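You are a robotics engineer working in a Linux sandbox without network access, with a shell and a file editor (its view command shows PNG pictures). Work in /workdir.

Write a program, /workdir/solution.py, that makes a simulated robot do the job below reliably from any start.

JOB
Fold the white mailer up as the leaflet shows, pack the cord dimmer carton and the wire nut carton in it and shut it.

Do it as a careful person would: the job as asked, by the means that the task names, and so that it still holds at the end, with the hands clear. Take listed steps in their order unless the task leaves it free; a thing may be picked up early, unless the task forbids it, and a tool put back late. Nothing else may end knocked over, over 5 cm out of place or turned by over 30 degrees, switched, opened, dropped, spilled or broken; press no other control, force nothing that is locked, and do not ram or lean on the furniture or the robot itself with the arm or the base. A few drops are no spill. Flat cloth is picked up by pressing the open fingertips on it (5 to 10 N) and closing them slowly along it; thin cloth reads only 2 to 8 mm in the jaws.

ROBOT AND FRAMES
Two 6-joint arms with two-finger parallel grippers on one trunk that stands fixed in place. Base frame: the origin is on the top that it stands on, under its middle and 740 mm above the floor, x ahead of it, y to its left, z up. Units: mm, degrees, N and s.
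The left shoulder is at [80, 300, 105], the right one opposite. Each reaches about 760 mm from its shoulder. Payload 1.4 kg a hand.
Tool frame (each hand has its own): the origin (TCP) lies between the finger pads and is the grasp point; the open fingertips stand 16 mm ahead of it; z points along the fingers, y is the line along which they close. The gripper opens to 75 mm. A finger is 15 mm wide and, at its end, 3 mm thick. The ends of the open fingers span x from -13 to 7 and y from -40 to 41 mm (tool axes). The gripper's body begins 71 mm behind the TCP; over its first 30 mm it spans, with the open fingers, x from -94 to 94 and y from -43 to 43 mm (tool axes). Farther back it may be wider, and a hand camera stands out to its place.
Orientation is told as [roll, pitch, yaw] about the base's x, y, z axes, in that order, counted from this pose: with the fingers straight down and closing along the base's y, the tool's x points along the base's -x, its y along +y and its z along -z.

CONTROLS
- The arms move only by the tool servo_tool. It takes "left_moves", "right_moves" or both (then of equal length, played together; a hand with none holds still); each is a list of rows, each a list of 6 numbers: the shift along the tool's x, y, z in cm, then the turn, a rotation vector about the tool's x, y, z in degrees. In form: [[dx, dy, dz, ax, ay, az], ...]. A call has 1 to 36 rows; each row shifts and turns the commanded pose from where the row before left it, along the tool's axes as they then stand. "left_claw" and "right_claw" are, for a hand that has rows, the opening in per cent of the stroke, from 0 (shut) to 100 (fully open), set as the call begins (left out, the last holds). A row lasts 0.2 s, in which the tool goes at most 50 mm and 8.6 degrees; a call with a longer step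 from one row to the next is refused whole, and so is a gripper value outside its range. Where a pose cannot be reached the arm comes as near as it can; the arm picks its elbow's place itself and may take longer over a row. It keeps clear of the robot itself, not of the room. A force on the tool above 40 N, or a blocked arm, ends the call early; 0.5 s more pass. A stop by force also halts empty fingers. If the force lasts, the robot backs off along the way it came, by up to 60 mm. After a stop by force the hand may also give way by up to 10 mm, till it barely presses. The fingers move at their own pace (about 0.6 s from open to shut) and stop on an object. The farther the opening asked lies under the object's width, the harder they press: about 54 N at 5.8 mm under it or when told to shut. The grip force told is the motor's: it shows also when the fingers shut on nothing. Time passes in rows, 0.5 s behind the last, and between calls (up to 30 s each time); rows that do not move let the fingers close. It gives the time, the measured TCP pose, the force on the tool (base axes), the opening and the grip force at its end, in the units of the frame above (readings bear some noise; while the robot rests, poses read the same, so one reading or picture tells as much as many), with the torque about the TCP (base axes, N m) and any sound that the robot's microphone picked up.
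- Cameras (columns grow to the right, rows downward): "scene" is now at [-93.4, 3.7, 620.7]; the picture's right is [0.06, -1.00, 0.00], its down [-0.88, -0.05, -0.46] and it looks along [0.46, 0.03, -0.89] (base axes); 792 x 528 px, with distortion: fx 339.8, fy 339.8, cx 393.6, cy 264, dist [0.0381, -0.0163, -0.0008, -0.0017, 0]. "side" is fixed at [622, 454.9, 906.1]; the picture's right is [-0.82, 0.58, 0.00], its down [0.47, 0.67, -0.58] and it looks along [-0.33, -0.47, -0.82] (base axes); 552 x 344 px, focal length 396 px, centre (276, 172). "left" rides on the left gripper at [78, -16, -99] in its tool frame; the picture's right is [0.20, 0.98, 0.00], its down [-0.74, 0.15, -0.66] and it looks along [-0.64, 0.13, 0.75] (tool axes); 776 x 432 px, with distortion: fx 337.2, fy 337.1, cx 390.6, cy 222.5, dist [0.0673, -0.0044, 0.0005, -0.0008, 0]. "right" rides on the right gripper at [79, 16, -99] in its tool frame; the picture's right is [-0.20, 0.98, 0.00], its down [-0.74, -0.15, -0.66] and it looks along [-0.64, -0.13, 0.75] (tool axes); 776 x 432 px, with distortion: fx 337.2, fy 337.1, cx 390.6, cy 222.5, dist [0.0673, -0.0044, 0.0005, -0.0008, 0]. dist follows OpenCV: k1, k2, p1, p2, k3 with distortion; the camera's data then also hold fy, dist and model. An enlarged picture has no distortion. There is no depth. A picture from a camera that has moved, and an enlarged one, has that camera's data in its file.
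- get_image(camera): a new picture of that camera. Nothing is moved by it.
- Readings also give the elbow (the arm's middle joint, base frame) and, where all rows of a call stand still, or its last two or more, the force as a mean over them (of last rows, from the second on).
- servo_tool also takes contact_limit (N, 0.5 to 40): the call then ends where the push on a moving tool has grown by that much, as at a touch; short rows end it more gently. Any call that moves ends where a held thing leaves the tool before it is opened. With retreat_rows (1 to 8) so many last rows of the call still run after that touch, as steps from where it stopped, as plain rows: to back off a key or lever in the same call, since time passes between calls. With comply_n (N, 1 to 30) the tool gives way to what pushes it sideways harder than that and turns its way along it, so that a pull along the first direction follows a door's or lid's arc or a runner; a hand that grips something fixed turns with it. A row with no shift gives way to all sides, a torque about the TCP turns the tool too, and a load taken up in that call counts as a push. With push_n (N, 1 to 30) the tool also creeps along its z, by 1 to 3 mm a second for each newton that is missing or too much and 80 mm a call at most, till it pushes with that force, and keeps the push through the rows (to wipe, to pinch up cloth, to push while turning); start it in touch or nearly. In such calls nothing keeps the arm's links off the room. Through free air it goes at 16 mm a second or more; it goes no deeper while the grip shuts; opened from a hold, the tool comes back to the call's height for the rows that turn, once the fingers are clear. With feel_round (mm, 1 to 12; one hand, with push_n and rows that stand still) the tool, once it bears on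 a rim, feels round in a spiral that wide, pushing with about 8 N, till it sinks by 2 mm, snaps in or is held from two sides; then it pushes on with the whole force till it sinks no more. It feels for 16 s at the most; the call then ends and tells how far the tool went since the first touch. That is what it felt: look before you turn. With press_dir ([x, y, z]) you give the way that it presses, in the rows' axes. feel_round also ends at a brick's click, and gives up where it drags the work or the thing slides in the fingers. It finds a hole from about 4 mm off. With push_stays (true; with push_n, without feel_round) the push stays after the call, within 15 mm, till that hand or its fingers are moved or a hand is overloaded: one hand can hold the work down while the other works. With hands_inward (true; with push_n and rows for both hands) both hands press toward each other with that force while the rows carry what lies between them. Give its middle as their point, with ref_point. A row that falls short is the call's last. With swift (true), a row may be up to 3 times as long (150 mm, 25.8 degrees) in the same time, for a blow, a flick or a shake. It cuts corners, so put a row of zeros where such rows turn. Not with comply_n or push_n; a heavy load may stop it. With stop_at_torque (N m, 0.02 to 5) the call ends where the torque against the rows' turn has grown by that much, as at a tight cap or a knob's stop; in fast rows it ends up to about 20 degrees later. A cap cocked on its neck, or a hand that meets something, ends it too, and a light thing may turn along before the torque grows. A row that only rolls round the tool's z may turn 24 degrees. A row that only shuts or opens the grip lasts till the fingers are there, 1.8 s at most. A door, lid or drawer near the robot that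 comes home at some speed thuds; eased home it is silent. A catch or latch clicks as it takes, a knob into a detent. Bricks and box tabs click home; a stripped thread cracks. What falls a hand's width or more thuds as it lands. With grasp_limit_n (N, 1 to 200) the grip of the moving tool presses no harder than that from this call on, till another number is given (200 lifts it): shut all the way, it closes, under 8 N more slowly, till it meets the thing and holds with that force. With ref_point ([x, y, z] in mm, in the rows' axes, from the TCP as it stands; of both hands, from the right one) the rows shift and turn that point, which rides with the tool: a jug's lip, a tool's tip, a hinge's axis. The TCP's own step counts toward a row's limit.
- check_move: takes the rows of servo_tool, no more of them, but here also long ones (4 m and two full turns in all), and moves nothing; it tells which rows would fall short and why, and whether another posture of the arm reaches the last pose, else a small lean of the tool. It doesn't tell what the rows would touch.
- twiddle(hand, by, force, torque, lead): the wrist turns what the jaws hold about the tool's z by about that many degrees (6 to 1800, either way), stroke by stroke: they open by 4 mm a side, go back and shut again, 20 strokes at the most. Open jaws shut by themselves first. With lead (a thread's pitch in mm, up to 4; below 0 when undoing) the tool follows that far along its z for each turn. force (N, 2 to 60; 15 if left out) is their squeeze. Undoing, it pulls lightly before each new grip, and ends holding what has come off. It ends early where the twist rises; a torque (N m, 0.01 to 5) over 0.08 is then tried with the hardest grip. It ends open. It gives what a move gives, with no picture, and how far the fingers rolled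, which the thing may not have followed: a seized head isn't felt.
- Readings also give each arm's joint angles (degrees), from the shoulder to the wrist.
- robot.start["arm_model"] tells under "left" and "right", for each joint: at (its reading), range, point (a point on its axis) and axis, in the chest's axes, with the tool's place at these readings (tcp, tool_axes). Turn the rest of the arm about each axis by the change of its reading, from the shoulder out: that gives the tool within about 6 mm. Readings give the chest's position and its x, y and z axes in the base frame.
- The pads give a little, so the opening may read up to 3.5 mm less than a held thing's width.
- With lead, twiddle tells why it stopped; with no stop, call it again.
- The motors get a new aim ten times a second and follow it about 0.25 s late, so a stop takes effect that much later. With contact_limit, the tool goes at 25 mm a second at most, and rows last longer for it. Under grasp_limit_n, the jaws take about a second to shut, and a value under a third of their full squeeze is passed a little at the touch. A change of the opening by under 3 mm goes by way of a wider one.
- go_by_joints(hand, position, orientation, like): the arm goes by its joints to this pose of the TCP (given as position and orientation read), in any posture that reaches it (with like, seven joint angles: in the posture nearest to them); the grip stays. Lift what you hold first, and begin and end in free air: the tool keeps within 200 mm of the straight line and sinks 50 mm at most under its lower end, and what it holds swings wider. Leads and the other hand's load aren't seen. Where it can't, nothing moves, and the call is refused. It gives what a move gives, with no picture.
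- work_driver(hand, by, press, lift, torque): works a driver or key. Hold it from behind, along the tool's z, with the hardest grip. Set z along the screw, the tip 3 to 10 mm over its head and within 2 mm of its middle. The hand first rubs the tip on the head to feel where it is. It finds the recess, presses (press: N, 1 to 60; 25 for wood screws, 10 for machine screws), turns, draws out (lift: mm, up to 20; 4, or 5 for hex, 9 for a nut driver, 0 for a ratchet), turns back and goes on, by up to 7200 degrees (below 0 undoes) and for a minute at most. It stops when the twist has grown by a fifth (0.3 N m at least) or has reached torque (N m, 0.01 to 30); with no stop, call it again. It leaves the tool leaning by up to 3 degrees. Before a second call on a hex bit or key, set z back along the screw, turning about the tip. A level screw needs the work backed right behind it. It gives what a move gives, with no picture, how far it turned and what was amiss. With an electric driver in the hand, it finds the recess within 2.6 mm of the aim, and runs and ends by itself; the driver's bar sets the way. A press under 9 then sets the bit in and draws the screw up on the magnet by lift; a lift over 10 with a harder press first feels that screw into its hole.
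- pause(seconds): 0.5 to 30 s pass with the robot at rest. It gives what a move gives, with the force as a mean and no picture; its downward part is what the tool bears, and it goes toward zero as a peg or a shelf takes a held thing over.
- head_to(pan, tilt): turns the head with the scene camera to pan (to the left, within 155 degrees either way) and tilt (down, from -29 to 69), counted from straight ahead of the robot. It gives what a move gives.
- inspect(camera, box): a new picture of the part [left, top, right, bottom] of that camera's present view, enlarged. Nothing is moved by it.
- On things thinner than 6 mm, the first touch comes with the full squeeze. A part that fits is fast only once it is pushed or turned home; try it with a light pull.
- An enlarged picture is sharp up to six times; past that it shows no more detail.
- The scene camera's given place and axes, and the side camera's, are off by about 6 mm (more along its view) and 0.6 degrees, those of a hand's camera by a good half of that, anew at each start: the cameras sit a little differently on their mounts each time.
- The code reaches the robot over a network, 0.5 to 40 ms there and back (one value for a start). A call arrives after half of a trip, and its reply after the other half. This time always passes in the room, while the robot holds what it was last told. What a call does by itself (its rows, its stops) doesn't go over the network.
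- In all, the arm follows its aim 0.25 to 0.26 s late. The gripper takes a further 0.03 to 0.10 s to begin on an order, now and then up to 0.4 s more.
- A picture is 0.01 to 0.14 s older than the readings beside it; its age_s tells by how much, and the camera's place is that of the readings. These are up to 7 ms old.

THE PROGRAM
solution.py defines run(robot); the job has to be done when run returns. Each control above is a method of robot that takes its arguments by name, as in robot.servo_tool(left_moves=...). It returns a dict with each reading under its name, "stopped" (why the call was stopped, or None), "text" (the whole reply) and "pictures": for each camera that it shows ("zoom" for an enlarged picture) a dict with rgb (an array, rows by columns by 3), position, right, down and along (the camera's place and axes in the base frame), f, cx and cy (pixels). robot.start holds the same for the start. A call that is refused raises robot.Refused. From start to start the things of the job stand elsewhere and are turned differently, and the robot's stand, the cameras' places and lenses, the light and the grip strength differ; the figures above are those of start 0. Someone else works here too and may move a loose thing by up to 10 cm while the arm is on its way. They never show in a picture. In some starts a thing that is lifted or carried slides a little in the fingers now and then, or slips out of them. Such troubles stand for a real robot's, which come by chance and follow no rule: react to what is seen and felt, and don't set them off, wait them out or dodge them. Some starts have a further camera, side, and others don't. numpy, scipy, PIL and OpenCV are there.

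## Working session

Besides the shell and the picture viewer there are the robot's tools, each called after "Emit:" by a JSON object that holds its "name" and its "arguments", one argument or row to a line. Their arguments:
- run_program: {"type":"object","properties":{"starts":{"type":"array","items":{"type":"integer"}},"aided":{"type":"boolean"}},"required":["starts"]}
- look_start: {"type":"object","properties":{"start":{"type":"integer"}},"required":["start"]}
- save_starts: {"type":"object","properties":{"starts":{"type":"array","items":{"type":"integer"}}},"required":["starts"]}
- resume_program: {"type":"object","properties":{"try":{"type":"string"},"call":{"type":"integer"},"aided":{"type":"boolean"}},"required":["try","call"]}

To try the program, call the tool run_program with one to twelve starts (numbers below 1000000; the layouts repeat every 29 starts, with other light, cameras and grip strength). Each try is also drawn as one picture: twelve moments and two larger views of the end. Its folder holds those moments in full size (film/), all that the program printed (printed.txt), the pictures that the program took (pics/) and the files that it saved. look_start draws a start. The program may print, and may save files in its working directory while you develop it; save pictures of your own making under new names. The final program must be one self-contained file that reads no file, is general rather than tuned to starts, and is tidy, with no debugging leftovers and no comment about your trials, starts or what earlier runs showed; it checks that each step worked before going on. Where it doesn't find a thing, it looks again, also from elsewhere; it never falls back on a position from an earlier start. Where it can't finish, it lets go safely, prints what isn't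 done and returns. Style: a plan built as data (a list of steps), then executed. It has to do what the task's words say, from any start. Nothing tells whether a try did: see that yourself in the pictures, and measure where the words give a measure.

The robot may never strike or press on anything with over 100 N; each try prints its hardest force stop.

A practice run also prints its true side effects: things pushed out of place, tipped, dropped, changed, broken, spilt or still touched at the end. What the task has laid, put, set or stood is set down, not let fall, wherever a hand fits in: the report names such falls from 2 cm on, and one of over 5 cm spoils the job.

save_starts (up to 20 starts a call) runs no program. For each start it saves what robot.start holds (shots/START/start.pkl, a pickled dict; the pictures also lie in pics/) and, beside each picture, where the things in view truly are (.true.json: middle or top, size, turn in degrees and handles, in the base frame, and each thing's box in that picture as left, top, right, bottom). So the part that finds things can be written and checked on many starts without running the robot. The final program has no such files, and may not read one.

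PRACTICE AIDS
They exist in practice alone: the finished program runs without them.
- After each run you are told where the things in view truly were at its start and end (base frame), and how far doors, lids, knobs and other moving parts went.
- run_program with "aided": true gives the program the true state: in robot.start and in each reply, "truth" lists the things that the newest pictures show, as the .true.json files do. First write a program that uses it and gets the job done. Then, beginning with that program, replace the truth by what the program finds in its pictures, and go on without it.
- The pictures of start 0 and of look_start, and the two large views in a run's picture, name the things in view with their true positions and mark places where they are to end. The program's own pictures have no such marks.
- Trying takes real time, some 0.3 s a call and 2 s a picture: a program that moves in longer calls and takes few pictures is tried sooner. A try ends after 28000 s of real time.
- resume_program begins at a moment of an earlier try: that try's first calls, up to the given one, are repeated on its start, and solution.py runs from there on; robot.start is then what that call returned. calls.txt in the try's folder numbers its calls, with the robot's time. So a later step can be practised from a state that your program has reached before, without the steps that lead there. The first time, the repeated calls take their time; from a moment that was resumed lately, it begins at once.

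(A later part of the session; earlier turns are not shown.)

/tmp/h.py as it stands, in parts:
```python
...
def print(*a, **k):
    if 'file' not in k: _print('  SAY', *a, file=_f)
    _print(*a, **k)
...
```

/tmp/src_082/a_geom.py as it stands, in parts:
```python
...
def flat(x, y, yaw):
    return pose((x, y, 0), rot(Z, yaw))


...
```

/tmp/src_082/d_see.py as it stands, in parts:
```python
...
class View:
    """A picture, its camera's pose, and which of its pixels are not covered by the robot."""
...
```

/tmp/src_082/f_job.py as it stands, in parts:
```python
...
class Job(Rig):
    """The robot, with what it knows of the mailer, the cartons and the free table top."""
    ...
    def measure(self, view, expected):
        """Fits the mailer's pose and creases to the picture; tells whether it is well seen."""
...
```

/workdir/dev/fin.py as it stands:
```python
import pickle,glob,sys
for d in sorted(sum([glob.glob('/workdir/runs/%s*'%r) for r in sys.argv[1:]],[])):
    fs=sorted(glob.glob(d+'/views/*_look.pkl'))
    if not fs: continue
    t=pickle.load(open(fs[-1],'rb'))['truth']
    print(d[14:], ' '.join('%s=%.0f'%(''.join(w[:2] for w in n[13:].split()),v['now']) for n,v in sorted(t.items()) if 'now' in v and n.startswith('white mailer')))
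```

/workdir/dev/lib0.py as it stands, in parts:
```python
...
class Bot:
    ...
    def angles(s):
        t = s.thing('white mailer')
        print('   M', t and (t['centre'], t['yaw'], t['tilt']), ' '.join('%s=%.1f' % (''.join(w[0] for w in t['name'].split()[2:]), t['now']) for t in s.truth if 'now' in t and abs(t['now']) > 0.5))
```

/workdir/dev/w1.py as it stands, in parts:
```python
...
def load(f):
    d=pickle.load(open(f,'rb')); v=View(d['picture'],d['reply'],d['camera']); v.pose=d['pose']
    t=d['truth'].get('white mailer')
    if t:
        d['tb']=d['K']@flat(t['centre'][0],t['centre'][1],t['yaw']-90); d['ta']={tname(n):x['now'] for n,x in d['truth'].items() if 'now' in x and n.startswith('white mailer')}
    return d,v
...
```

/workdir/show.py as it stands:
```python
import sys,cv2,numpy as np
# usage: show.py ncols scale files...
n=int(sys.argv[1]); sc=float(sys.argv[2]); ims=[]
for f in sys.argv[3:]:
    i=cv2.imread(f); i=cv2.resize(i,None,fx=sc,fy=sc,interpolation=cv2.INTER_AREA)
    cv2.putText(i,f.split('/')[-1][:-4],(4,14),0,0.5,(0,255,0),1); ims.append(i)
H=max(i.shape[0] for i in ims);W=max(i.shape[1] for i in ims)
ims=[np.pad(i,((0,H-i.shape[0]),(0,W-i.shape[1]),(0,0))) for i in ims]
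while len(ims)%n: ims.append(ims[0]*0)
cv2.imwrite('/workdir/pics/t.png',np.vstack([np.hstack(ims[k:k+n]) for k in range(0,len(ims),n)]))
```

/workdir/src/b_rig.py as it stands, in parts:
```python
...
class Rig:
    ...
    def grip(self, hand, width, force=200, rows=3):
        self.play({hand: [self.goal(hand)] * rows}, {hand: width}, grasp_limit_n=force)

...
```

```bash
cd /workdir && python3 dev/fin.py 07 08 | cut -c1-220 | tail -45; for d in runs/082_start* runs/08[0-1]_start*; do echo -n "$(basename $d) "; grep LOOK $d/log.txt | tail -1 | cut -c1-160; done
```

```text
072_start71 bawa=91 frwa=85 lebaea=90 lefrea=89 leinwa=91 leliwi=90 leouwa=90 lewato=88 li=91 ribaea=90 rifrea=89 riinwa=85 riliwi=90 riouwa=90 riwato=95 tufl=88
072_start72 bawa=79 frwa=88 lebaea=85 lefrea=84 leinwa=58 leliwi=-0 leouwa=39 lewato=41 li=1 ribaea=89 rifrea=88 riinwa=1 riliwi=1 riouwa=0 riwato=0 tufl=-1
072_start73 bawa=91 frwa=84 lebaea=90 lefrea=89 leinwa=91 leliwi=90 leouwa=90 lewato=89 li=91 ribaea=90 rifrea=89 riinwa=87 riliwi=92 riouwa=90 riwato=92 tufl=88
072_start74 bawa=23 frwa=70 lebaea=0 lefrea=-1 leinwa=0 leliwi=1 leouwa=0 lewato=0 li=-3 ribaea=0 rifrea=0 riinwa=-0 riliwi=0 riouwa=0 riwato=1 tufl=0
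072_start76 bawa=84 frwa=91 lebaea=89 lefrea=90 leinwa=90 leliwi=1 leouwa=90 lewato=89 li=-1 ribaea=87 rifrea=88 riinwa=58 riliwi=1 riouwa=27 riwato=49 tufl=0
075_start76 bawa=86 frwa=85 lebaea=89 lefrea=89 leinwa=90 leliwi=-0 leouwa=90 lewato=89 li=-1 ribaea=89 rifrea=89 riinwa=88 riliwi=1 riouwa=90 riwato=92 tufl=0
076_start36 bawa=85 frwa=85 lebaea=89 lefrea=89 leinwa=93 leliwi=90 leouwa=90 lewato=86 li=98 ribaea=89 rifrea=89 riinwa=84 riliwi=90 riouwa=90 riwato=95 tufl=81
077_start103 bawa=91 frwa=88 lebaea=90 lefrea=89 leinwa=88 leliwi=90 leouwa=90 lewato=92 li=91 ribaea=90 rifrea=89 riinwa=84 riliwi=91 riouwa=90 riwato=95 tufl=88
077_start105 bawa=91 frwa=86 lebaea=90 lefrea=89 leinwa=88 leliwi=91 leouwa=90 lewato=91 li=91 ribaea=90 rifrea=89 riinwa=85 riliwi=90 riouwa=90 riwato=95 tufl=88
077_start108 bawa=85 frwa=88 lebaea=89 lefrea=89 leinwa=88 leliwi=0 leouwa=90 lewato=91 li=-1 ribaea=89 rifrea=89 riinwa=86 riliwi=0 riouwa=90 riwato=93 tufl=0
077_start109 bawa=85 frwa=88 lebaea=89 lefrea=89 leinwa=89 leliwi=1 leouwa=90 lewato=90 li=-1 ribaea=89 rifrea=89 riinwa=88 riliwi=1 riouwa=90 riwato=92 tufl=0
077_start110 bawa=91 frwa=87 lebaea=90 lefrea=89 leinwa=87 leliwi=91 leouwa=90 lewato=92 li=91 ribaea=90 rifrea=89 riinwa=84 riliwi=91 riouwa=90 riwato=95 tufl=88
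077_start111 bawa=91 frwa=87 lebaea=90 lefrea=89 leinwa=87 leliwi=91 leouwa=90 lewato=92 li=91 ribaea=90 rifrea=89 riinwa=84 riliwi=90 riouwa=90 riwato=95 tufl=88
077_start112 bawa=89 frwa=86 lebaea=90 lefrea=89 leinwa=88 leliwi=90 leouwa=90 lewato=91 li=91 ribaea=90 rifrea=89 riinwa=84 riliwi=91 riouwa=90 riwato=95 tufl=88
077_start113 bawa=91 frwa=87 lebaea=90 lefrea=89 leinwa=90 leliwi=91 leouwa=90 lewato=90 li=90 ribaea=90 rifrea=89 riinwa=84 riliwi=91 riouwa=90 riwato=95 tufl=90
077_start114 bawa=86 frwa=88 lebaea=89 lefrea=89 leinwa=89 leliwi=0 leouwa=90 lewato=90 li=-1 ribaea=89 rifrea=89 riinwa=87 riliwi=-1 riouwa=90 riwato=93 tufl=0
077_start115 bawa=91 frwa=85 lebaea=90 lefrea=89 leinwa=87 leliwi=90 leouwa=90 lewato=93 li=90 ribaea=90 rifrea=89 riinwa=84 riliwi=90 riouwa=90 riwato=95 tufl=89
077_start117 bawa=80 frwa=88 lebaea=88 lefrea=88 leinwa=70 leliwi=-1 leouwa=50 lewato=38 li=-1 ribaea=89 rifrea=88 riinwa=0 riliwi=0 riouwa=1 riwato=0 tufl=0
080_start108 bawa=-0 frwa=0 lebaea=0 lefrea=-0 leinwa=-0 leliwi=0 leouwa=-0 lewato=-0 li=-0 ribaea=0 rifrea=-0 riinwa=-0 riliwi=0 riouwa=-0 riwato=-0 tufl=-0
080_start109 bawa=91 frwa=87 lebaea=90 lefrea=89 leinwa=87 leliwi=91 leouwa=90 lewato=92 li=91 ribaea=90 rifrea=89 riinwa=85 riliwi=90 riouwa=90 riwato=94 tufl=88
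080_start114 bawa=91 frwa=87 lebaea=90 lefrea=89 leinwa=90 leliwi=91 leouwa=90 lewato=90 li=91 ribaea=90 rifrea=89 riinwa=85 riliwi=91 riouwa=90 riwato=95 tufl=88
080_start117 bawa=91 frwa=87 lebaea=90 lefrea=89 leinwa=89 leliwi=90 leouwa=90 lewato=90 li=91 ribaea=90 rifrea=89 riinwa=85 riliwi=90 riouwa=90 riwato=94 tufl=88
080_start118 bawa=84 frwa=87 lebaea=89 lefrea=89 leinwa=89 leliwi=0 leouwa=90 lewato=91 li=-1 ribaea=89 rifrea=89 riinwa=87 riliwi=-1 riouwa=90 riwato=93 tufl=0
080_start120 bawa=91 frwa=87 lebaea=90 lefrea=89 leinwa=88 leliwi=91 leouwa=90 lewato=91 li=91 ribaea=90 rifrea=89 riinwa=84 riliwi=90 riouwa=90 riwato=95 tufl=88
080_start121 bawa=91 frwa=86 lebaea=90 lefrea=89 leinwa=87 leliwi=91 leouwa=90 lewato=92 li=89 ribaea=90 rifrea=89 riinwa=85 riliwi=91 riouwa=90 riwato=95 tufl=90
080_start123 bawa=91 frwa=88 lebaea=90 lefrea=89 leinwa=88 leliwi=91 leouwa=90 lewato=92 li=91 ribaea=90 rifrea=89 riinwa=85 riliwi=92 riouwa=90 riwato=95 tufl=88
080_start124 bawa=91 frwa=87 lebaea=90 lefrea=89 leinwa=89 leliwi=90 leouwa=90 lewato=91 li=91 ribaea=90 rifrea=89 riinwa=87 riliwi=90 riouwa=90 riwato=93 tufl=88
080_start126 bawa=91 frwa=86 lebaea=90 lefrea=89 leinwa=88 leliwi=91 leouwa=90 lewato=91 li=91 ribaea=90 rifrea=89 riinwa=85 riliwi=91 riouwa=90 riwato=94 tufl=88
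080_start130 bawa=91 frwa=88 lebaea=90 lefrea=89 leinwa=86 leliwi=90 leouwa=90 lewato=93 li=91 ribaea=90 rifrea=89 riinwa=85 riliwi=90 riouwa=90 riwato=95 tufl=88
080_start135 bawa=91 frwa=87 lebaea=90 lefrea=89 leinwa=89 leliwi=90 leouwa=90 lewato=91 li=91 ribaea=90 rifrea=89 riinwa=84 riliwi=90 riouwa=90 riwato=95 tufl=88
082_start108 bawa=91 frwa=87 lebaea=90 lefrea=89 leinwa=87 leliwi=91 leouwa=90 lewato=92 li=91 ribaea=90 rifrea=89 riinwa=85 riliwi=91 riouwa=90 riwato=94 tufl=88
082_start118 bawa=91 frwa=86 lebaea=90 lefrea=89 leinwa=88 leliwi=90 leouwa=90 lewato=91 li=91 ribaea=90 rifrea=89 riinwa=84 riliwi=91 riouwa=90 riwato=95 tufl=88
082_start174 bawa=91 frwa=87 lebaea=90 lefrea=89 leinwa=88 leliwi=91 leouwa=90 lewato=92 li=91 ribaea=90 rifrea=89 riinwa=85 riliwi=90 riouwa=90 riwato=94 tufl=88
082_start180 bawa=91 frwa=88 lebaea=90 lefrea=89 leinwa=89 leliwi=91 leouwa=90 lewato=91 li=91 ribaea=90 rifrea=89 riinwa=84 riliwi=90 riouwa=90 riwato=95 tufl=88
082_start183 bawa=91 frwa=88 lebaea=90 lefrea=89 leinwa=87 leliwi=90 leouwa=90 lewato=92 li=29 ribaea=90 rifrea=89 riinwa=84 riliwi=91 riouwa=90 riwato=95 tufl=70
082_start185 bawa=91 frwa=87 lebaea=90 lefrea=89 leinwa=88 leliwi=90 leouwa=90 lewato=91 li=91 ribaea=90 rifrea=89 riinwa=85 riliwi=91 riouwa=90 riwato=95 tufl=88
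082_start186 bawa=91 frwa=86 lebaea=90 lefrea=89 leinwa=89 leliwi=91 leouwa=90 lewato=90 li=91 ribaea=90 rifrea=89 riinwa=85 riliwi=90 riouwa=90 riwato=94 tufl=88
082_start187 bawa=91 frwa=87 lebaea=90 lefrea=89 leinwa=87 leliwi=90 leouwa=90 lewato=92 li=91 ribaea=90 rifrea=89 riinwa=84 riliwi=91 riouwa=90 riwato=95 tufl=88
082_start189 bawa=91 frwa=87 lebaea=90 lefrea=89 leinwa=87 leliwi=91 leouwa=90 lewato=92 li=91 ribaea=90 rifrea=89 riinwa=84 riliwi=90 riouwa=90 riwato=95 tufl=88
082_start190 bawa=91 frwa=87 lebaea=90 lefrea=89 leinwa=87 leliwi=90 leouwa=90 lewato=92 li=91 ribaea=90 rifrea=89 riinwa=85 riliwi=91 riouwa=90 riwato=94 tufl=88
082_start191 bawa=91 frwa=88 lebaea=90 lefrea=89 leinwa=88 leliwi=91 leouwa=90 lewato=92 li=91 ribaea=90 rifrea=89 riinwa=84 riliwi=91 riouwa=90 riwato=95 tufl=88
082_start192 bawa=91 frwa=87 lebaea=90 lefrea=89 leinwa=88 leliwi=90 leouwa=90 lewato=91 li=91 ribaea=90 rifrea=89 riinwa=85 riliwi=90 riouwa=90 riwato=94 tufl=88
083_start183 bawa=91 frwa=87 lebaea=90 lefrea=89 leinwa=87 leliwi=90 leouwa=90 lewato=92 li=91 ribaea=90 rifrea=89 riinwa=84 riliwi=91 riouwa=90 riwato=95 tufl=88
084_start108 bawa=-0 frwa=0 lebaea=0 lefrea=0 leinwa=-0 leliwi=0 leouwa=0 lewato=1 li=0 ribaea=0 rifrea=0 riinwa=-0 riliwi=0 riouwa=-0 riwato=1 tufl=0
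085_start118 bawa=84 frwa=87 lebaea=89 lefrea=89 leinwa=89 leliwi=0 leouwa=90 lewato=91 li=-1 ribaea=89 rifrea=89 riinwa=87 riliwi=-1 riouwa=90 riwato=93 tufl=0
082_start108   LOOK cpu2.3 box(290.3 5.1 180.0) err(0.4 0.7 -0.8) riin=88/85 rito=92/94 lebaea=85/90 fl=84/88
082_start118   LOOK cpu2.2 box(285.1 2.0 -179.5) err(0.0 0.1 0.8) riin=87/84 lebaea=85/90 fl=85/88
082_start174   LOOK cpu3.3 box(289.2 -6.9 179.8) err(1.7 0.5 0.8) riin=81/85 rito=99/94 fl=85/88
082_start180   LOOK cpu2.3 box(263.2 2.6 178.8) err(-0.1 1.1 0.4) rito=92/95 riin=87/84 fl=84/88 lebaea=86/90
082_start183   LOOK cpu5.0 box(292.7 -114.5 -176.0) err(-0.3 0.4 0.3) riin=87/84 li=5/8
082_start185   LOOK cpu2.2 box(291.0 3.4 -179.9) err(0.3 0.2 -0.3) rito=104/95 rifrea=83/89 ribaea=83/90 fl=84/88
082_start186   LOOK cpu2.6 box(278.5 -2.1 179.8) err(-0.1 0.5 -0.6) fl=84/88
082_start187   LOOK cpu2.6 box(285.5 -3.2 179.4) err(0.2 0.6 0.2) riin=89/84 rito=91/95 lebaea=87/90 fl=115/88
082_start189   LOOK cpu2.5 box(284.4 -1.3 179.1) err(0.5 0.6 0.3) riin=88/84 rito=92/95 fl=103/88
082_start190   LOOK cpu2.5 box(277.2 2.5 178.8) err(0.5 0.0 -0.6) rito=90/94 riin=89/85 lebaea=87/90 fl=84/88
082_start191   LOOK cpu2.3 box(293.0 2.1 177.7) err(-1.8 0.9 -0.1) leto=99/92 fl=181/88
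082_start192   LOOK cpu2.4 box(295.7 -0.1 -179.5) err(0.9 -0.1 -0.3) ribaea=103/90 fl=84/88
080_start108   LOOK cpu1.0 box(251.3 133.2 -29.5) err(0.0 0.0 0.0) 
080_start109   LOOK cpu2.0 box(287.9 1.4 179.7) err(0.0 -0.0 0.6) riin=88/85 rito=91/94 fl=85/88
080_start114   LOOK cpu2.2 box(294.4 2.4 179.7) err(0.2 0.8 -0.8) ribaea=102/90 leto=92/90 fl=84/88
080_start117   LOOK cpu2.1 box(289.9 3.1 179.1) err(1.0 0.4 0.5) lebaea=86/90 riin=88/85 fl=85/88
080_start118   LOOK cpu1.1 box(288.8 2.4 179.4) err(0.2 0.2 0.3) lebaea=85/89
080_start120   LOOK cpu2.4 box(287.4 -0.9 179.5) err(0.4 1.0 -0.4) riin=88/84 rito=91/95 lebaea=87/90 fl=84/88
080_start121   LOOK cpu3.2 box(284.4 2.7 179.7) err(0.7 -0.2 0.3) riin=89/85 rito=91/95 lebaea=86/90 fl=85/90
080_start123   LOOK cpu2.0 box(288.2 -0.3 179.8) err(0.4 0.5 -0.5) riin=88/85 lebaea=87/90 fl=84/88
080_start124   LOOK cpu2.8 box(292.6 5.2 -179.9) err(0.1 -0.3 0.1) fl=84/88
080_start126   LOOK cpu3.3 box(290.6 0.8 179.5) err(0.7 -0.0 -0.2) rifrea=83/89 riin=93/85 ribaea=96/90 fl=84/88
080_start130   LOOK cpu2.3 box(288.9 -2.1 178.2) err(0.1 -0.3 -0.6) rifrea=84/89 rito=100/95 riin=88/85 ribaea=85/90 fl=187/88 lewi=87/90
080_start135   LOOK cpu2.4 box(273.5 -0.4 179.4) err(0.2 1.0 0.5) riin=80/84 rito=99/95 lebaea=86/90 fl=84/88
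081_start1 grep: runs/081_start1/log.txt: No such file or directory
```

```bash
cd /workdir && for d in runs/082_start181 runs/082_start187 runs/082_start190; do echo == $d; sed -n '/STEP 24/,$p' $d/log.txt | cut -c1-230; done; ls runs/086_start210/pics/475*; python3 show.py 3 1.0 runs/086_start210/pics/475_zoom.png $(ls runs/086_start209/pics/*zoom.png | tail -1) $(ls runs/086_start207/pics/*zoom.png | tail -1)
```

```text
== runs/082_start181
== runs/082_start187
== runs/082_start190
runs/086_start210/pics/475_zoom.json
runs/086_start210/pics/475_zoom.pngsed: can't read runs/082_start181/log.txt: No such file or directory
```

```bash
cd /workdir && for d in runs/082_start187 runs/080_start121; do echo == $d; sed -n '/STEP .* shut the lid/,$p' $d/log.txt | cut -c1-230; done
```

```text
== runs/082_start187
STEP 23 shut the lid t=686.9
 691.9 job.reach({other: at(111, 95), hand: a l [ -61 -132  221] lag[1 3 1] F1 w50.0 r [  1 111  97] lag[2 2 1] F2 w0.0 M(287 -4 2 -181 t0) rifrea=89 riin=85 rito=95 riou=90 fr=87 ribaea=89 lefrea=89 lein=87 ba=85 leto=92 riwi=91 
 693.6 job.steer({other: line(job.goal(other) r [ 1 82 73] lag[ 1 -1  1] F2 w0.0 M(287 -4 2 -181 t0) 
 694.4 job.steer({other: line(job.goal(other) r [-1 83 72] lag[1 0 0] F1 w0.0 M(287 -4 2 -181 t0) 
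 695.5 job.go(other, raised(job.goal(other),  r [ 0 86 64] lag[  3 -30  26] F20 w0.0 M(287 -5 2 -181 t1) 
 697.0 job.go('left', behind, touch)          l [-54 -35 208] lag[-1  0  2] F1 w50.0 M(287 -5 2 -181 t0) 
 698.1 if job.steer({'left': [T for A, B in z l [-37 -35 201] lag[-2  0  3] F4 w50.0 M(287 -5 2 -181 t0) li=12 fl=44
 699.2 if job.steer({'left': [T for A, B in z l [-22 -35 189] lag[-2  0  3] F2 w50.0 M(287 -5 2 -181 t0) ba=88 li=15 fl=56
 700.3 if job.steer({'left': [T for A, B in z l [-11 -35 177] lag[-2  0  3] F4 w50.0 M(287 -5 2 -181 t0) ba=90 li=17 fl=65
 701.4 if job.steer({'left': [T for A, B in z l [ -1 -36 161] lag[-1 -1  2] F5 w50.0 M(287 -5 2 -181 t0) li=22 fl=77
 702.5 if job.steer({'left': [T for A, B in z l [  7 -36 147] lag[ 2 -3  3] F4 w50.0 M(287 -5 2 -181 t0) li=29 fl=82
 703.6 if job.steer({'left': [T for A, B in z l [ 11 -36 129] lag[ 6 -3  2] F4 w50.3 M(287 -5 2 -181 t0) li=37 fl=95
 704.7 if job.steer({'left': [T for A, B in z l [ 14 -36 112] lag[ 8 -5  1] F4 w50.3 M(287 -5 2 -181 t0) li=44 fl=106
 705.4 if job.steer({'left': [T for A, B in z l [ 12 -36 112] lag[ 8 -6  0] F5 w50.3 M(287 -5 2 -181 t0) 
 706.1 if job.steer({'left': [T for A, B in z l [ 12 -36 113] lag[ 9 -6  0] F4 w50.3 M(287 -5 2 -181 t0) li=42
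 707.8 job.go('left', *[lead @ on_flap(lid, f l [ 14 -34  84] lag[-1 -5  5] F6 w50.3 M(287 -5 2 -181 t0) li=54 fl=120
   TEXT stopped in row 2 (left hand): the held thing left the tool; the commanded pose is now the measured one
 710.3 job.go('left', on_lid(72, 12, 50), on_ l [ 22 -35  76] lag[-5  0  3] F6 w50.3 r [-1 86 63] lag[  2 -30  25] F22 w0.0 M(287 -4 2 -181 t0) li=72 fl=105
 711.2 job.go('left', on_lid(90, -5), width=6 l [ 29 -35  68] lag[-5  0  0] F2 w62.5 M(287 -4 2 -181 t0) li=89 fl=91
 711.9 job.go('left', job.arm['left'].loaded( l [ 29 -34  66] lag[-7 -3  2] F7 w62.5 M(287 -4 2 -181 t0) li=91 fl=88
 722.4 job.wait(10)                           M(287 -4 2 -181 t0) 
 724.5 job.go('left', on_lid(90, -5), raised( l [ 33 -35  91] lag[-1  0 -2] F2 w62.5 M(287 -4 2 -181 t0) 
 725.6 job.go('left', raised(on_lid(90, 10),  l [ 34 -34 118] lag[ 0  1 -2] F3 w62.5 M(287 -4 2 -181 t0) 
 726.9 job.go(other, at(84, 66), at(111, 95)) r [  1 114  95] lag[ 1  4 -1] F1 w0.0 M(287 -4 2 -181 t0) 
 729.9 job.park()                             l [  19 -300  148] lag[ 1  3 -2] F1 w62.5 r [ 13 299 151] lag[1 2 1] F1 w0.0 M(287 -4 2 -181 t0) 
 730.6 ANCHOR                                 r [ 13 297 150] lag[0 0 0] F1 w0.0 M(287 -4 2 -181 t0) 
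  LOOK cpu2.6 box(285.5 -3.2 179.4) err(0.2 0.6 0.2) riin=89/84 rito=91/95 lebaea=87/90 fl=115/88
  SAY The mailer is folded, packed and shut.
== runs/080_start121
STEP 23 shut the lid t=706.0
 710.9 job.reach({other: at(111, 95), hand: a l [ -71 -135  224] lag[-1  0  3] F1 w50.0 r [ -1 110  96] lag[0 0 0] F1 w0.0 M(284 5 2 -180 t0) riin=84 rito=95 rifrea=89 riou=90 lefrea=89 ribaea=89 lein=86 fr=87 leto=93 leou=90 riwi
 712.7 job.steer({other: line(job.goal(other) r [-1 82 74] lag[ 0 -1  2] F1 w0.0 M(284 5 2 -180 t0) 
 713.4 job.steer({other: line(job.goal(other) r [ 0 82 73] lag[ 0 -2  1] F2 w0.0 M(284 5 2 -180 t0) 
 714.5 job.go(other, raised(job.goal(other),  r [ 0 86 62] lag[  2 -30  25] F24 w0.0 M(284 5 2 -180 t0) 
 716.1 job.go('left', behind, touch)          l [-61 -36 213] lag[-2 -1  4] F2 w50.0 M(284 5 2 -180 t0) 
 717.3 if job.steer({'left': [T for A, B in z l [-48 -36 206] lag[-4 -1  4] F2 w50.0 M(284 5 2 -180 t0) li=6 fl=46
 718.4 if job.steer({'left': [T for A, B in z l [-29 -36 197] lag[-4 -1  4] F3 w50.0 M(284 5 2 -180 t0) ba=88 li=9 fl=55
 719.5 if job.steer({'left': [T for A, B in z l [-18 -35 184] lag[-4 -1  4] F3 w50.0 M(284 5 2 -180 t0) ba=91 li=12 fl=62
 720.6 if job.steer({'left': [T for A, B in z l [ -8 -35 173] lag[-4 -1  5] F4 w50.0 M(284 5 2 -180 t0) li=17 fl=70
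 721.8 if job.steer({'left': [T for A, B in z l [  2 -36 155] lag[-2 -2  3] F5 w50.0 M(284 5 2 -180 t0) li=25 fl=80
 722.9 if job.steer({'left': [T for A, B in z l [  8 -36 141] lag[ 1 -2  4] F5 w50.0 M(284 5 2 -180 t0) li=32 fl=85
 724.0 if job.steer({'left': [T for A, B in z l [ 11 -36 122] lag[ 3 -3  2] F4 w50.0 M(284 5 2 -180 t0) li=40 fl=100
 724.9 if job.steer({'left': [T for A, B in z l [ 13 -36 113] lag[ 4 -3  2] F5 w50.0 M(284 5 2 -180 t0) li=44 fl=105
 725.6 if job.steer({'left': [T for A, B in z l [ 12 -35 113] lag[ 5 -4  2] F4 w50.0 M(284 5 2 -180 t0) 
 727.4 job.go('left', *[lead @ on_flap(lid, f l [ 15 -35  84] lag[-4 -3  6] F7 w50.8 M(284 5 2 -180 t0) li=56 fl=118
 728.3 job.go('left', on_lid(72, 12, 50), on_ l [ 21 -36  79] lag[-7 -1  6] F5 w50.8 M(284 5 2 -180 t0) li=68 fl=106
 729.2 job.go('left', on_lid(90, -5), width=6 l [ 28 -35  71] lag[-7  0  3] F3 w61.9 M(284 5 2 -180 t0) li=84 fl=94
 729.9 job.go('left', job.arm['left'].loaded( l [ 28 -34  68] lag[-8 -3  5] F4 w61.9 M(284 5 2 -180 t0) li=89 fl=90
 740.4 job.wait(10)                           M(284 5 2 -180 t0) 
 742.4 job.go('left', on_lid(90, -5), raised( l [ 33 -36  94] lag[-1 -1  1] F1 w61.9 M(284 5 2 -180 t0) 
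 743.5 job.go('left', raised(on_lid(90, 10),  l [ 33 -35 121] lag[-1  0  1] F2 w61.9 M(284 5 2 -180 t0) 
 744.8 job.go(other, at(84, 66), at(111, 95)) r [ -2 108  95] lag[-2 -2 -1] F0 w0.0 M(284 5 2 -180 t0) 
 747.6 job.park()                             l [  16 -297  153] lag[0 0 3] F0 w61.9 r [ 13 301 149] lag[ 0 -2 -1] F1 w0.0 M(284 5 2 -180 t0) 
  LOOK cpu3.2 box(284.4 2.7 179.7) err(0.7 -0.2 0.3) riin=89/85 rito=91/95 lebaea=86/90 fl=85/90
  SAY The mailer is folded, packed and shut.
```

View /workdir/pics/t.png

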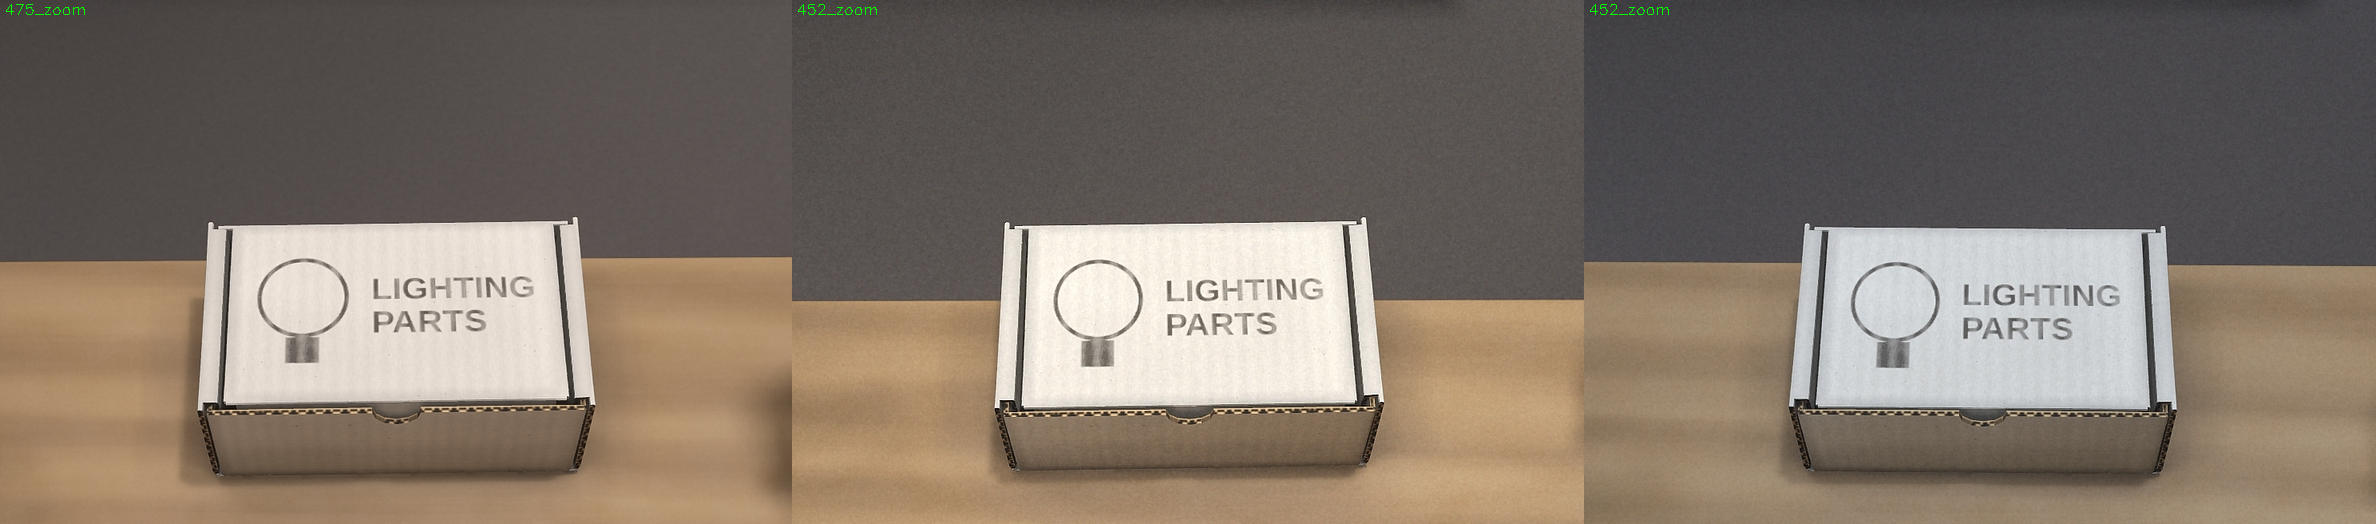

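```bash
cd /workdir && cat src/e_cal.py | sed -n 1,90p; cat runs/086_start210/pics/475_zoom.json; cat dev/L.py
```

```text
# ---------------------------------------------------------------- calibration on the flat blank

ERROR_SPREAD = np.repeat([2, 2, 5, .8, 3, .3] * 2 + [9, .6], 3)


class Calibration:
    """Finds what the arms' readings and the cameras' poses are off by, from pictures of the flat blank."""

    def __init__(self, arms):
        self.arms, self.scene = arms, np.zeros(6)
        self.sightings, self.blanks = [], []

    def camera(self, name, told, reading):
        """The true pose of a camera, from the pose told for it and the reading of its hand."""
        if name in SIDE:
            return self.arms[name].true(reading) @ inv(reading) @ told @ twist(self.arms[name].errors[2])
        return pose(told[:3, 3]) @ twist(self.scene) @ pose(R=told[:3, :3])

    def add(self, view):
        """Keeps the camera's pose against the newest blank; tells whether the picture shows that well."""
        guess = flat(*self.blanks[-1])
        for blank in (guess, search(view, view.card(), card_faces({}), guess, range(-6, 7, 2), 40, 4)[1]):
            first = inv(blank) @ view.pose
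            x, cov, on_edge = trace(view, lambda x: (first @ twist(x), np.eye(4), {}), [20] * 3 + [5] * 3,
                                    (28, 16, 8, 4, 2), white=True)
            if on_edge.sum() > 50 and on_edge.mean() > 0.75:
                noise = np.diag([.3] * 3 + [.07] * 3) ** 2 * (1 if view.sight[0] in SIDE else 0.1)
                weights = np.linalg.inv(np.linalg.cholesky(cov + noise))
                self.sightings.append((view.sight, len(self.blanks) - 1, first @ twist(x), weights))
                return True
        return False

    def solve(self):
        """Fits all errors at once; tells how many pictures from each camera agree with them."""
        def misfit(x):
            self.arms['left'].errors, self.arms['right'].errors = x[:36].reshape(2, 3, 6)
            self.scene, self.blanks = x[36:42], list(x[42:].reshape(-1, 3))
            return np.ravel([weights @ untwist(inv(flat(*self.blanks[k]) @ seen) @ self.camera(*sight))
                             for sight, k, seen, weights in self.sightings])

        x = np.r_[np.zeros(42), np.ravel(self.blanks)]
        prior, first = 1 / np.r_[ERROR_SPREAD, np.full(len(x) - 42, 50)] ** 2, x.copy()
        for tolerance in (100, 30, 10, 5, 3, 3):
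            off = misfit(x)
            slope = np.array([misfit(x + 1e-4 * e) - off for e in np.eye(len(x))]).T / 1e-4
            trust = np.repeat(1 / (1 + (off.reshape(-1, 6) ** 2).mean(1) / tolerance ** 2) ** 2, 6)
            x = x - np.linalg.solve(slope.T * trust @ slope + np.diag(prior), slope.T * trust @ off + prior * (x - first))
        agree = abs(misfit(x).reshape(-1, 6)).max(1) < 7
        return Counter(sight[0] for (sight, *_), good in zip(self.sightings, agree) if good)


def viewpoints(arm, blank, count, seed):
    """A round of poses, as unlike each other as can be, from which the hand's camera sees the blank."""
    def safe(T, height=42, room=8):
        points = apply(T, HAND)
        return (points[:, 2].min() > height and points[:, 0].min() > 20 and points[:, 1].max() < 560 - 100 * (height > 40)
                and arm.room(T) > room and min(distance(points, a, b) for a, b in zip(other, other[1:])) > 125)

    random, options = np.random.default_rng(seed), []
    home, idle = parked(arm.hand, 45), OTHER[arm.hand]
    other = [F[:3, 3] for F in links(idle, joints_for(idle, parked(idle, 45)))]
    for _ in range(2500):
        azimuth, spin, tilt, x, y, height = random.uniform((0, 0, 0, -130, -90, 45), (360, 360, 58, 90, 90, 110))
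        R = leaning(azimuth, tilt, spin)
        eye, along = R @ (78, 0, -115) + height * Z, R @ (-.64, 0, .75)
        T = placed(apply(blank, (x, y, height)) - (eye - along * eye[2] / along[2]), R)
        if along[2] < -0.5 and safe(T):
            options.append(T)
    joints = np.array([arm.joints(T) for T in [home] + options]) * [1, 1, 1, 1, 1, .4]
    tour, novelty = [home, home], np.linalg.norm(joints[1:] - joints[0], axis=1)
    while len(tour) < count + 2 and novelty.max(initial=0) > 0:
        k = novelty.argmax()
        T, novelty[k] = options[k], 0
        legs = [arm.between(A, T) + arm.between(T, B) for A, B in zip(tour, tour[1:])]
        detours = [len(leg) - len(arm.between(A, B)) for leg, A, B in zip(legs, tour, tour[1:])]
        fits = (i for i in np.argsort(detours)[:2] if all(safe(P, 30, 0) for P in legs[i]))
        for i in itertools.islice(fits, 1):
            tour.insert(i + 1, T)
            novelty = np.minimum(novelty, np.linalg.norm(joints[1:] - joints[k + 1], axis=1))
    return tour[1:-1]
{"position": [-92.8, 0.0, 621.2], "right": [-0.0001, -1.0, 0.0], "down": [-0.8822, 0.0001, -0.4709], "along": [0.4709, -0.0001, -0.8822], "f": 1413.8, "cx": 392.0, "cy": 463.5, "age_s": 0.032}import pickle,json,glob,time,os
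for f in sorted(glob.glob('/workdir/src/[a-j]_*.py')): exec(open(f).read())
np.set_printoptions(precision=2,suppress=True,linewidth=200)
def stack(M,ang): return np.array([M@F for F in folded(ang).values()])
def overlay(view,box,angles,sc=1,camera=None):
    camera=view.pose if camera is None else camera; frames=placed_panels(box,angles)
    im=view.rgb[...,::-1].astype('u1').copy(); im[view.free<.5]//=2
    im=cv2.resize(im,None,fx=sc,fy=sc)
    panel,points,out=open_rims(apply(inv(box),camera[:3,3]),angles); uv=view.project(each(frames[panel],points),camera)
    for p in uv: cv2.circle(im,tuple(((p+.5)*sc*16-8).astype(int)),16,(0,0,255),-1,shift=4)
    return im
def montage(ims,n):
    H=max(i.shape[0] for i in ims);W=max(i.shape[1] for i in ims)
    ims=[np.pad(i,((0,H-i.shape[0]),(0,W-i.shape[1]),(0,0))) for i in ims]
    while len(ims)%n: ims.append(ims[0]*0)
    cv2.imwrite('/workdir/pics/t.png',np.vstack([np.hstack(ims[k:k+n]) for k in range(0,len(ims),n)]))
def truth(i):
    T={}
    for c in ('scene','side','left','right'):
        try:
            for t in json.load(open('/workdir/shots/%d/pics/000_%s.true.json'%(i,c)))['things']: T[t['name']]=t
        except Exception: pass
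    return T
```

```bash
cd /workdir && cat > dev/lidm.py <<'E'
exec(open('/workdir/dev/L.py').read())
import sys
st=pickle.load(open('/workdir/runs/082_start187/views/'+sorted(os.listdir('/workdir/runs/082_start187/views'))[-60].split('/')[-1],'rb')) if 0 else None
ref=pickle.load(open(sorted(glob.glob('/workdir/runs/082_start187/views/*_look.pkl'))[-1],'rb'))
for d in sorted(glob.glob('/workdir/runs/%s_start*'%sys.argv[1])):
    z=sorted(glob.glob(d+'/pics/*zoom.png'))
    if not z: continue
    pic=json.load(open(z[-1][:-3]+'json')); pic['rgb']=cv2.imread(z[-1])[...,::-1]
    v=View(pic,ref['reply'])
    job=Job.__new__(Job); job.box=flat(285,0,180); job.angles=Counter(ref['angles'])
    job.angles.update({}); 
    for k,a in dict(back=91,lid=91,flap=88).items(): job.angles[k]=a
    job.measure(v,{}); job.measure(v,{})
    for k,a in dict(back=85,lid=5,flap=40).items(): job.angles[k]=a
    seen=job.measure(v,dict(back=91,lid=91,flap=88))
    print(d[-3:],seen,job.box[:2,3],{k:round(float(job.angles[k]),1) for k in('front','back','lid','flap')}, round(job.angles['back']+job.angles['lid'],1))
E
python3 dev/lidm.py 086; python3 - <<'E'
import pickle,glob,re
for d in sorted(glob.glob('/workdir/runs/08[0-3]_start*')):
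    try: L=open(d+'/log.txt').read()
    except: continue
    if 'packed and shut' in L:
        m=re.findall(r"job.go\('left', job.arm\['left'\].loaded\( (l \[.*?\]) lag(\[.*?\]) (F\d+)",L); print(d[-12:],m[-1])
E
```

```text
200 True [291.67  -6.77] {'front': 87.3, 'back': 88.6, 'lid': 98.9, 'flap': 80.4} 187.5
201 True [286.95   3.42] {'front': 87.6, 'back': 91.7, 'lid': 91.2, 'flap': 84.8} 182.9
202 True [300.35   0.04] {'front': 86.5, 'back': 93.2, 'lid': 90.7, 'flap': 96.7} 184.0
203 True [276.63   8.72] {'front': 88.0, 'back': 92.9, 'lid': 88.0, 'flap': 88.8} 180.8
204 True [292.55   3.87] {'front': 87.0, 'back': 92.8, 'lid': 89.3, 'flap': 86.4} 182.1
205 True [294.17  -6.48] {'front': 86.1, 'back': 89.4, 'lid': 95.5, 'flap': 90.9} 184.8
207 True [290.93   2.47] {'front': 86.5, 'back': 91.4, 'lid': 91.6, 'flap': 84.6} 183.0
208 True [290.66  -3.43] {'front': 86.8, 'back': 90.2, 'lid': 92.5, 'flap': 168.8} 182.7
209 True [276.99   2.09] {'front': 86.3, 'back': 90.0, 'lid': 94.7, 'flap': 82.6} 184.6
210 True [287.38  -1.75] {'front': 86.8, 'back': 92.2, 'lid': 88.1, 'flap': 85.9} 180.4
211 True [279.9    4.83] {'front': 87.7, 'back': 91.8, 'lid': 90.8, 'flap': 85.1} 182.7
080_start109 ('l [ 27 -33  67]', '[-9 -3  3]', 'F6')
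080_start114 ('l [ 30 -34  65]', '[-6 -3  2]', 'F4')
080_start117 ('l [ 28 -33  65]', '[-8 -2  2]', 'F6')
080_start120 ('l [ 26 -34  66]', '[-10  -3   2]', 'F6')
080_start121 ('l [ 28 -34  68]', '[-8 -3  5]', 'F4')
080_start123 ('l [ 26 -31  65]', '[-10  -1   2]', 'F6')
080_start124 ('l [ 28 -35  67]', '[-8 -4  3]', 'F6')
080_start126 ('l [ 28 -32  66]', '[-8 -1  3]', 'F4')
080_start130 ('l [ 27 -32  65]', '[-9 -1  1]', 'F4')
080_start135 ('l [ 30 -34  67]', '[-6 -4  3]', 'F5')
082_start108 ('l [ 28 -32  65]', '[-8 -2  2]', 'F7')
082_start118 ('l [ 27 -33  66]', '[-9 -2  2]', 'F5')
082_start174 ('l [ 30 -35  66]', '[-6 -4  3]', 'F5')
082_start180 ('l [ 26 -33  66]', '[-10  -2   2]', 'F3')
082_start185 ('l [ 25 -33  66]', '[-11  -2   2]', 'F7')
082_start186 ('l [ 31 -34  66]', '[-5 -3  2]', 'F2')
082_start187 ('l [ 29 -34  66]', '[-7 -3  2]', 'F7')
082_start189 ('l [ 27 -32  65]', '[-9 -1  2]', 'F7')
082_start190 ('l [ 28 -32  66]', '[-8 -2  3]', 'F7')
082_start191 ('l [ 26 -31  65]', '[-10  -1   1]', 'F5')
082_start192 ('l [ 28 -32  65]', '[-8 -2  2]', 'F4')
083_start183 ('l [ 28 -32  67]', '[-8 -2  3]', 'F4')
```

```bash
cd /workdir && python3 - <<'E'
import glob,re
tot=0
for d in sorted(glob.glob('/workdir/runs/0[678]*_start*')):
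    try: L=open(d+'/log.txt').read()
    except: continue
    parts=re.split(r'(?m)^(STEP .*)$',L)
    for h,b in zip(parts[1::2],parts[2::2]):
        if 'pack the' in h or 'make room' in h:
            tot+= 'job.grip(hand, 0, 22)' in b or 'grip' in b
            for l in b.split('\n'):
                if 'SAY' in l or 'left the tool' in l or 'thud' in l: print(d[14:],h[5:32],l[:150])
print(tot)
E
grep -h "again" runs/08[0-6]_start*/printed.txt runs/07[1-9]_start*/printed.txt | sed 's/[0-9]\+/N/g' | cut -c1-110 | sort | uniq -c | sort -rn | head -40
```

```text
066_start17 2 make room by the cord dim   SAY make room by the cord dimmer carton: a pose is out of the left arm's reach; trying again
066_start17 2 make room by the cord dim   SAY make room by the cord dimmer carton: a pose is out of the left arm's reach; trying again
066_start17 2 make room by the cord dim   SAY Stopped: a pose is out of the left arm's reach.
066_start2 2 make room by the cord dim   SAY make room by the cord dimmer carton: a pose is out of the left arm's reach; trying again
066_start2 2 make room by the cord dim   SAY make room by the cord dimmer carton: a pose is out of the left arm's reach; trying again
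066_start2 2 make room by the cord dim   SAY Stopped: a pose is out of the left arm's reach.
066_start20 2 make room by the cord dim   SAY make room by the cord dimmer carton: a pose is out of the left arm's reach; trying again
066_start20 2 make room by the cord dim   SAY make room by the cord dimmer carton: a pose is out of the left arm's reach; trying again
066_start20 2 make room by the cord dim   SAY Stopped: a pose is out of the left arm's reach.
066_start25 2 make room by the cord dim   SAY make room by the cord dimmer carton: a pose is out of the left arm's reach; trying again
066_start25 2 make room by the cord dim   SAY make room by the cord dimmer carton: a pose is out of the left arm's reach; trying again
066_start25 2 make room by the cord dim   SAY Stopped: a pose is out of the left arm's reach.
066_start6 2 make room by the cord dim   SAY make room by the cord dimmer carton: a pose is out of the left arm's reach; trying again
066_start6 2 make room by the cord dim   SAY make room by the cord dimmer carton: a pose is out of the left arm's reach; trying again
066_start6 2 make room by the cord dim   SAY Stopped: a pose is out of the left arm's reach.
069_start31 3 make room by the wire nut   SAY make room by the wire nut carton: there is no free place for the wire nut carton; trying again
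069_start31 3 make room by the wire nut   SAY make room by the wire nut carton: there is no free place for the wire nut carton; trying again
069_start31 3 make room by the wire nut   SAY Stopped: there is no free place for the wire nut carton.
069_start36 16 pack the cord dimmer car   SAY pack the cord dimmer carton: an arm fell short of its pose; trying again
069_start36 16 pack the cord dimmer car   SAY pack the cord dimmer carton: an arm fell short of its pose; trying again
069_start36 16 pack the cord dimmer car   SAY Stopped: an arm fell short of its pose.
069_start41 3 make room by the wire nut   SAY make room by the wire nut carton: there is no free place for the wire nut carton; trying again
069_start41 3 make room by the wire nut   SAY make room by the wire nut carton: there is no free place for the wire nut carton; trying again
069_start41 3 make room by the wire nut   SAY Stopped: there is no free place for the wire nut carton.
069_start49 3 make room by the wire nut   SAY make room by the wire nut carton: there is no free place for the wire nut carton; trying again
069_start49 3 make room by the wire nut   SAY make room by the wire nut carton: there is no free place for the wire nut carton; trying again
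069_start49 3 make room by the wire nut   SAY Stopped: there is no free place for the wire nut carton.
069_start54 3 make room by the wire nut   SAY make room by the wire nut carton: there is no free place for the wire nut carton; trying again
069_start54 3 make room by the wire nut   SAY make room by the wire nut carton: there is no free place for the wire nut carton; trying again
069_start54 3 make room by the wire nut   SAY Stopped: there is no free place for the wire nut carton.
071_start35 17 pack the cord dimmer car    TEXT stopped in row 10 (left hand): the held thing left the tool; the commanded pose is now the measured one
071_start35 17 pack the cord dimmer car   SAY pack the cord dimmer carton: stopped in row 10 (left hand): the held thing left the tool; the commanded pose is now the measured one; trying aga
071_start38 17 pack the cord dimmer car    TEXT stopped in row 11 (left hand): the held thing left the tool; the commanded pose is now the measured one
071_start38 17 pack the cord dimmer car   SAY pack the cord dimmer carton: stopped in row 11 (left hand): the held thing left the tool; the commanded pose is now the measured one; trying aga
071_start46 17 pack the cord dimmer car    TEXT stopped in row 9 (left hand): the held thing left the tool; the commanded pose is now the measured one
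071_start46 17 pack the cord dimmer car   SAY pack the cord dimmer carton: stopped in row 9 (left hand): the held thing left the tool; the commanded pose is now the measured one; trying agai
071_start57 4 make room by the wire nut    TEXT stopped in row 11 (right hand): the held thing left the tool; the commanded pose is now the measured one
071_start57 4 make room by the wire nut   SAY make room by the wire nut carton: stopped in row 11 (right hand): the held thing left the tool; the commanded pose is now the measured one; tryi
072_start63 4 make room by the wire nut   SAY make room by the wire nut carton: the wire nut carton is not in the fingers; trying again
077_start108 17 pack the cord dimmer car    TEXT stopped in row 12 (left hand): the held thing left the tool; the commanded pose is now the measured one
077_start108 17 pack the cord dimmer car   SAY pack the cord dimmer carton: stopped in row 12 (left hand): the held thing left the tool; the commanded pose is now the measured one; trying aga
077_start108 17 pack the cord dimmer car   SAY pack the cord dimmer carton: the mailer was moved; trying again
077_start108 18 pack the wire nut carton   SAY pack the wire nut carton: an arm fell short of its pose; trying again
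077_start108 18 pack the wire nut carton   SAY pack the wire nut carton: an arm fell short of its pose; trying again
077_start108 18 pack the wire nut carton   SAY Stopped: an arm fell short of its pose.
077_start109 17 pack the cord dimmer car   SAY pack the cord dimmer carton: the cord dimmer carton is not in the fingers; trying again
077_start109 17 pack the cord dimmer car   SAY pack the cord dimmer carton: an arm fell short of its pose; trying again
077_start109 17 pack the cord dimmer car   SAY Stopped: an arm fell short of its pose.
077_start110 4 make room by the wire nut    TEXT stopped in row 7 (right hand): the held thing left the tool; the commanded pose is now the measured one
077_start110 4 make room by the wire nut   SAY make room by the wire nut carton: stopped in row 7 (right hand): the held thing left the tool; the commanded pose is now the measured one; tryin
077_start114 18 pack the wire nut carton   SAY pack the wire nut carton: stopped in row 2 (right hand): the force on the tool passed its limit at 46 N (the readings are from after the stop); 
077_start114 18 pack the wire nut carton   SAY pack the wire nut carton: an arm fell short of its pose; trying again
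077_start114 18 pack the wire nut carton   SAY Stopped: an arm fell short of its pose.
080_start108 4 make room by the wire nut   SAY make room by the wire nut carton: the arm cannot get at the wire nut carton; trying again
080_start108 4 make room by the wire nut   SAY make room by the wire nut carton: the arm cannot get at the wire nut carton; trying again
080_start108 4 make room by the wire nut   SAY make room by the wire nut carton: the arm cannot get at the wire nut carton; trying again
080_start108 4 make room by the wire nut   SAY make room by the wire nut carton: the arm cannot get at the wire nut carton; trying again
080_start108 4 make room by the wire nut   SAY Stopped: the arm cannot get at the wire nut carton.
080_start118 18 pack the wire nut carton   SAY pack the wire nut carton: the arm cannot get at the wire nut carton; trying again
080_start118 18 pack the wire nut carton   SAY pack the wire nut carton: the arm cannot get at the wire nut carton; trying again
080_start118 18 pack the wire nut carton   SAY pack the wire nut carton: the arm cannot get at the wire nut carton; trying again
080_start118 18 pack the wire nut carton   SAY pack the wire nut carton: the arm cannot get at the wire nut carton; trying again
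080_start118 18 pack the wire nut carton   SAY Stopped: the arm cannot get at the wire nut carton.
080_start120 17 pack the cord dimmer car    TEXT stopped in row 10 (left hand): the held thing left the tool; the commanded pose is now the measured one
080_start120 17 pack the cord dimmer car   SAY pack the cord dimmer carton: stopped in row 10 (left hand): the held thing left the tool; the commanded pose is now the measured one; trying aga
080_start124 18 pack the wire nut carton   SAY pack the wire nut carton: the wire nut carton is not in the fingers; trying again
082_start108 4 make room by the wire nut   SAY make room by the wire nut carton: stopped in row 20 (right hand): the force on the tool passed its limit at 46 N (the readings are from after th
082_start187 3 make room by the cord dim   SAY make room by the cord dimmer carton: stopped in row 1 (left hand): the force on the tool changed by as much as was asked; the commanded pose now
082_start192 17 pack the cord dimmer car   SAY pack the cord dimmer carton: the cord dimmer carton is not in the fingers; trying again
085_start118 18 pack the wire nut carton   SAY Stopped: dev stop.
184
      6 roll the left side wall in: the tab did not click into its slot; trying again
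      5 pack the cord dimmer carton: stopped in row N (left hand): the held thing left the tool; the commanded pose is
      4 pack the wire nut carton: the arm cannot get at the wire nut carton; trying again
      4 make room by the wire nut carton: the arm cannot get at the wire nut carton; trying again
      3 pack the wire nut carton: an arm fell short of its pose; trying again
      3 make room by the wire nut carton: stopped in row N (right hand): the held thing left the tool; the commanded p
      3 draw the blank between the hands: the blank does not follow the fingers; trying again
      3 Not done: find the flat mailer; check the arms against the cameras; survey the table; make room by the cord di
      2 shut the lid: the mailer was moved; trying again
      2 shut the lid: the lid stands at only N degrees; trying again
      2 roll the right side wall in: the tab did not click into its slot; trying again
      2 pack the cord dimmer carton: the cord dimmer carton is not in the fingers; trying again
      2 draw the blank between the hands: stopped in row N (left hand): the force on the tool passed its limit at N N 
      2 again N.N N.N
      1 raise the front wall and the back wall: the mailer is not seen; trying again
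      1 pack the wire nut carton: the wire nut carton is not in the fingers; trying again
      1 pack the wire nut carton: stopped in row N (right hand): the force on the tool passed its limit at N N (the re
      1 pack the cord dimmer carton: the mailer was moved; trying again
      1 pack the cord dimmer carton: stopped in row N (left hand): the force on the tool changed by as much as was ask
      1 pack the cord dimmer carton: an arm fell short of its pose; trying again
      1 make room by the wire nut carton: the wire nut carton is not in the fingers; trying again
      1 make room by the wire nut carton: stopped in row N (right hand): the force on the tool passed its limit at N N
      1 make room by the cord dimmer carton: stopped in row N (left hand): the force on the tool changed by as much as
      1 fold the right wing square: the right wing stands at only N degrees; trying again
      1 check the arms against the cameras: too few pictures agree; trying again
      1 break the crease of the front wall: the front stands at only N degrees; trying again
```

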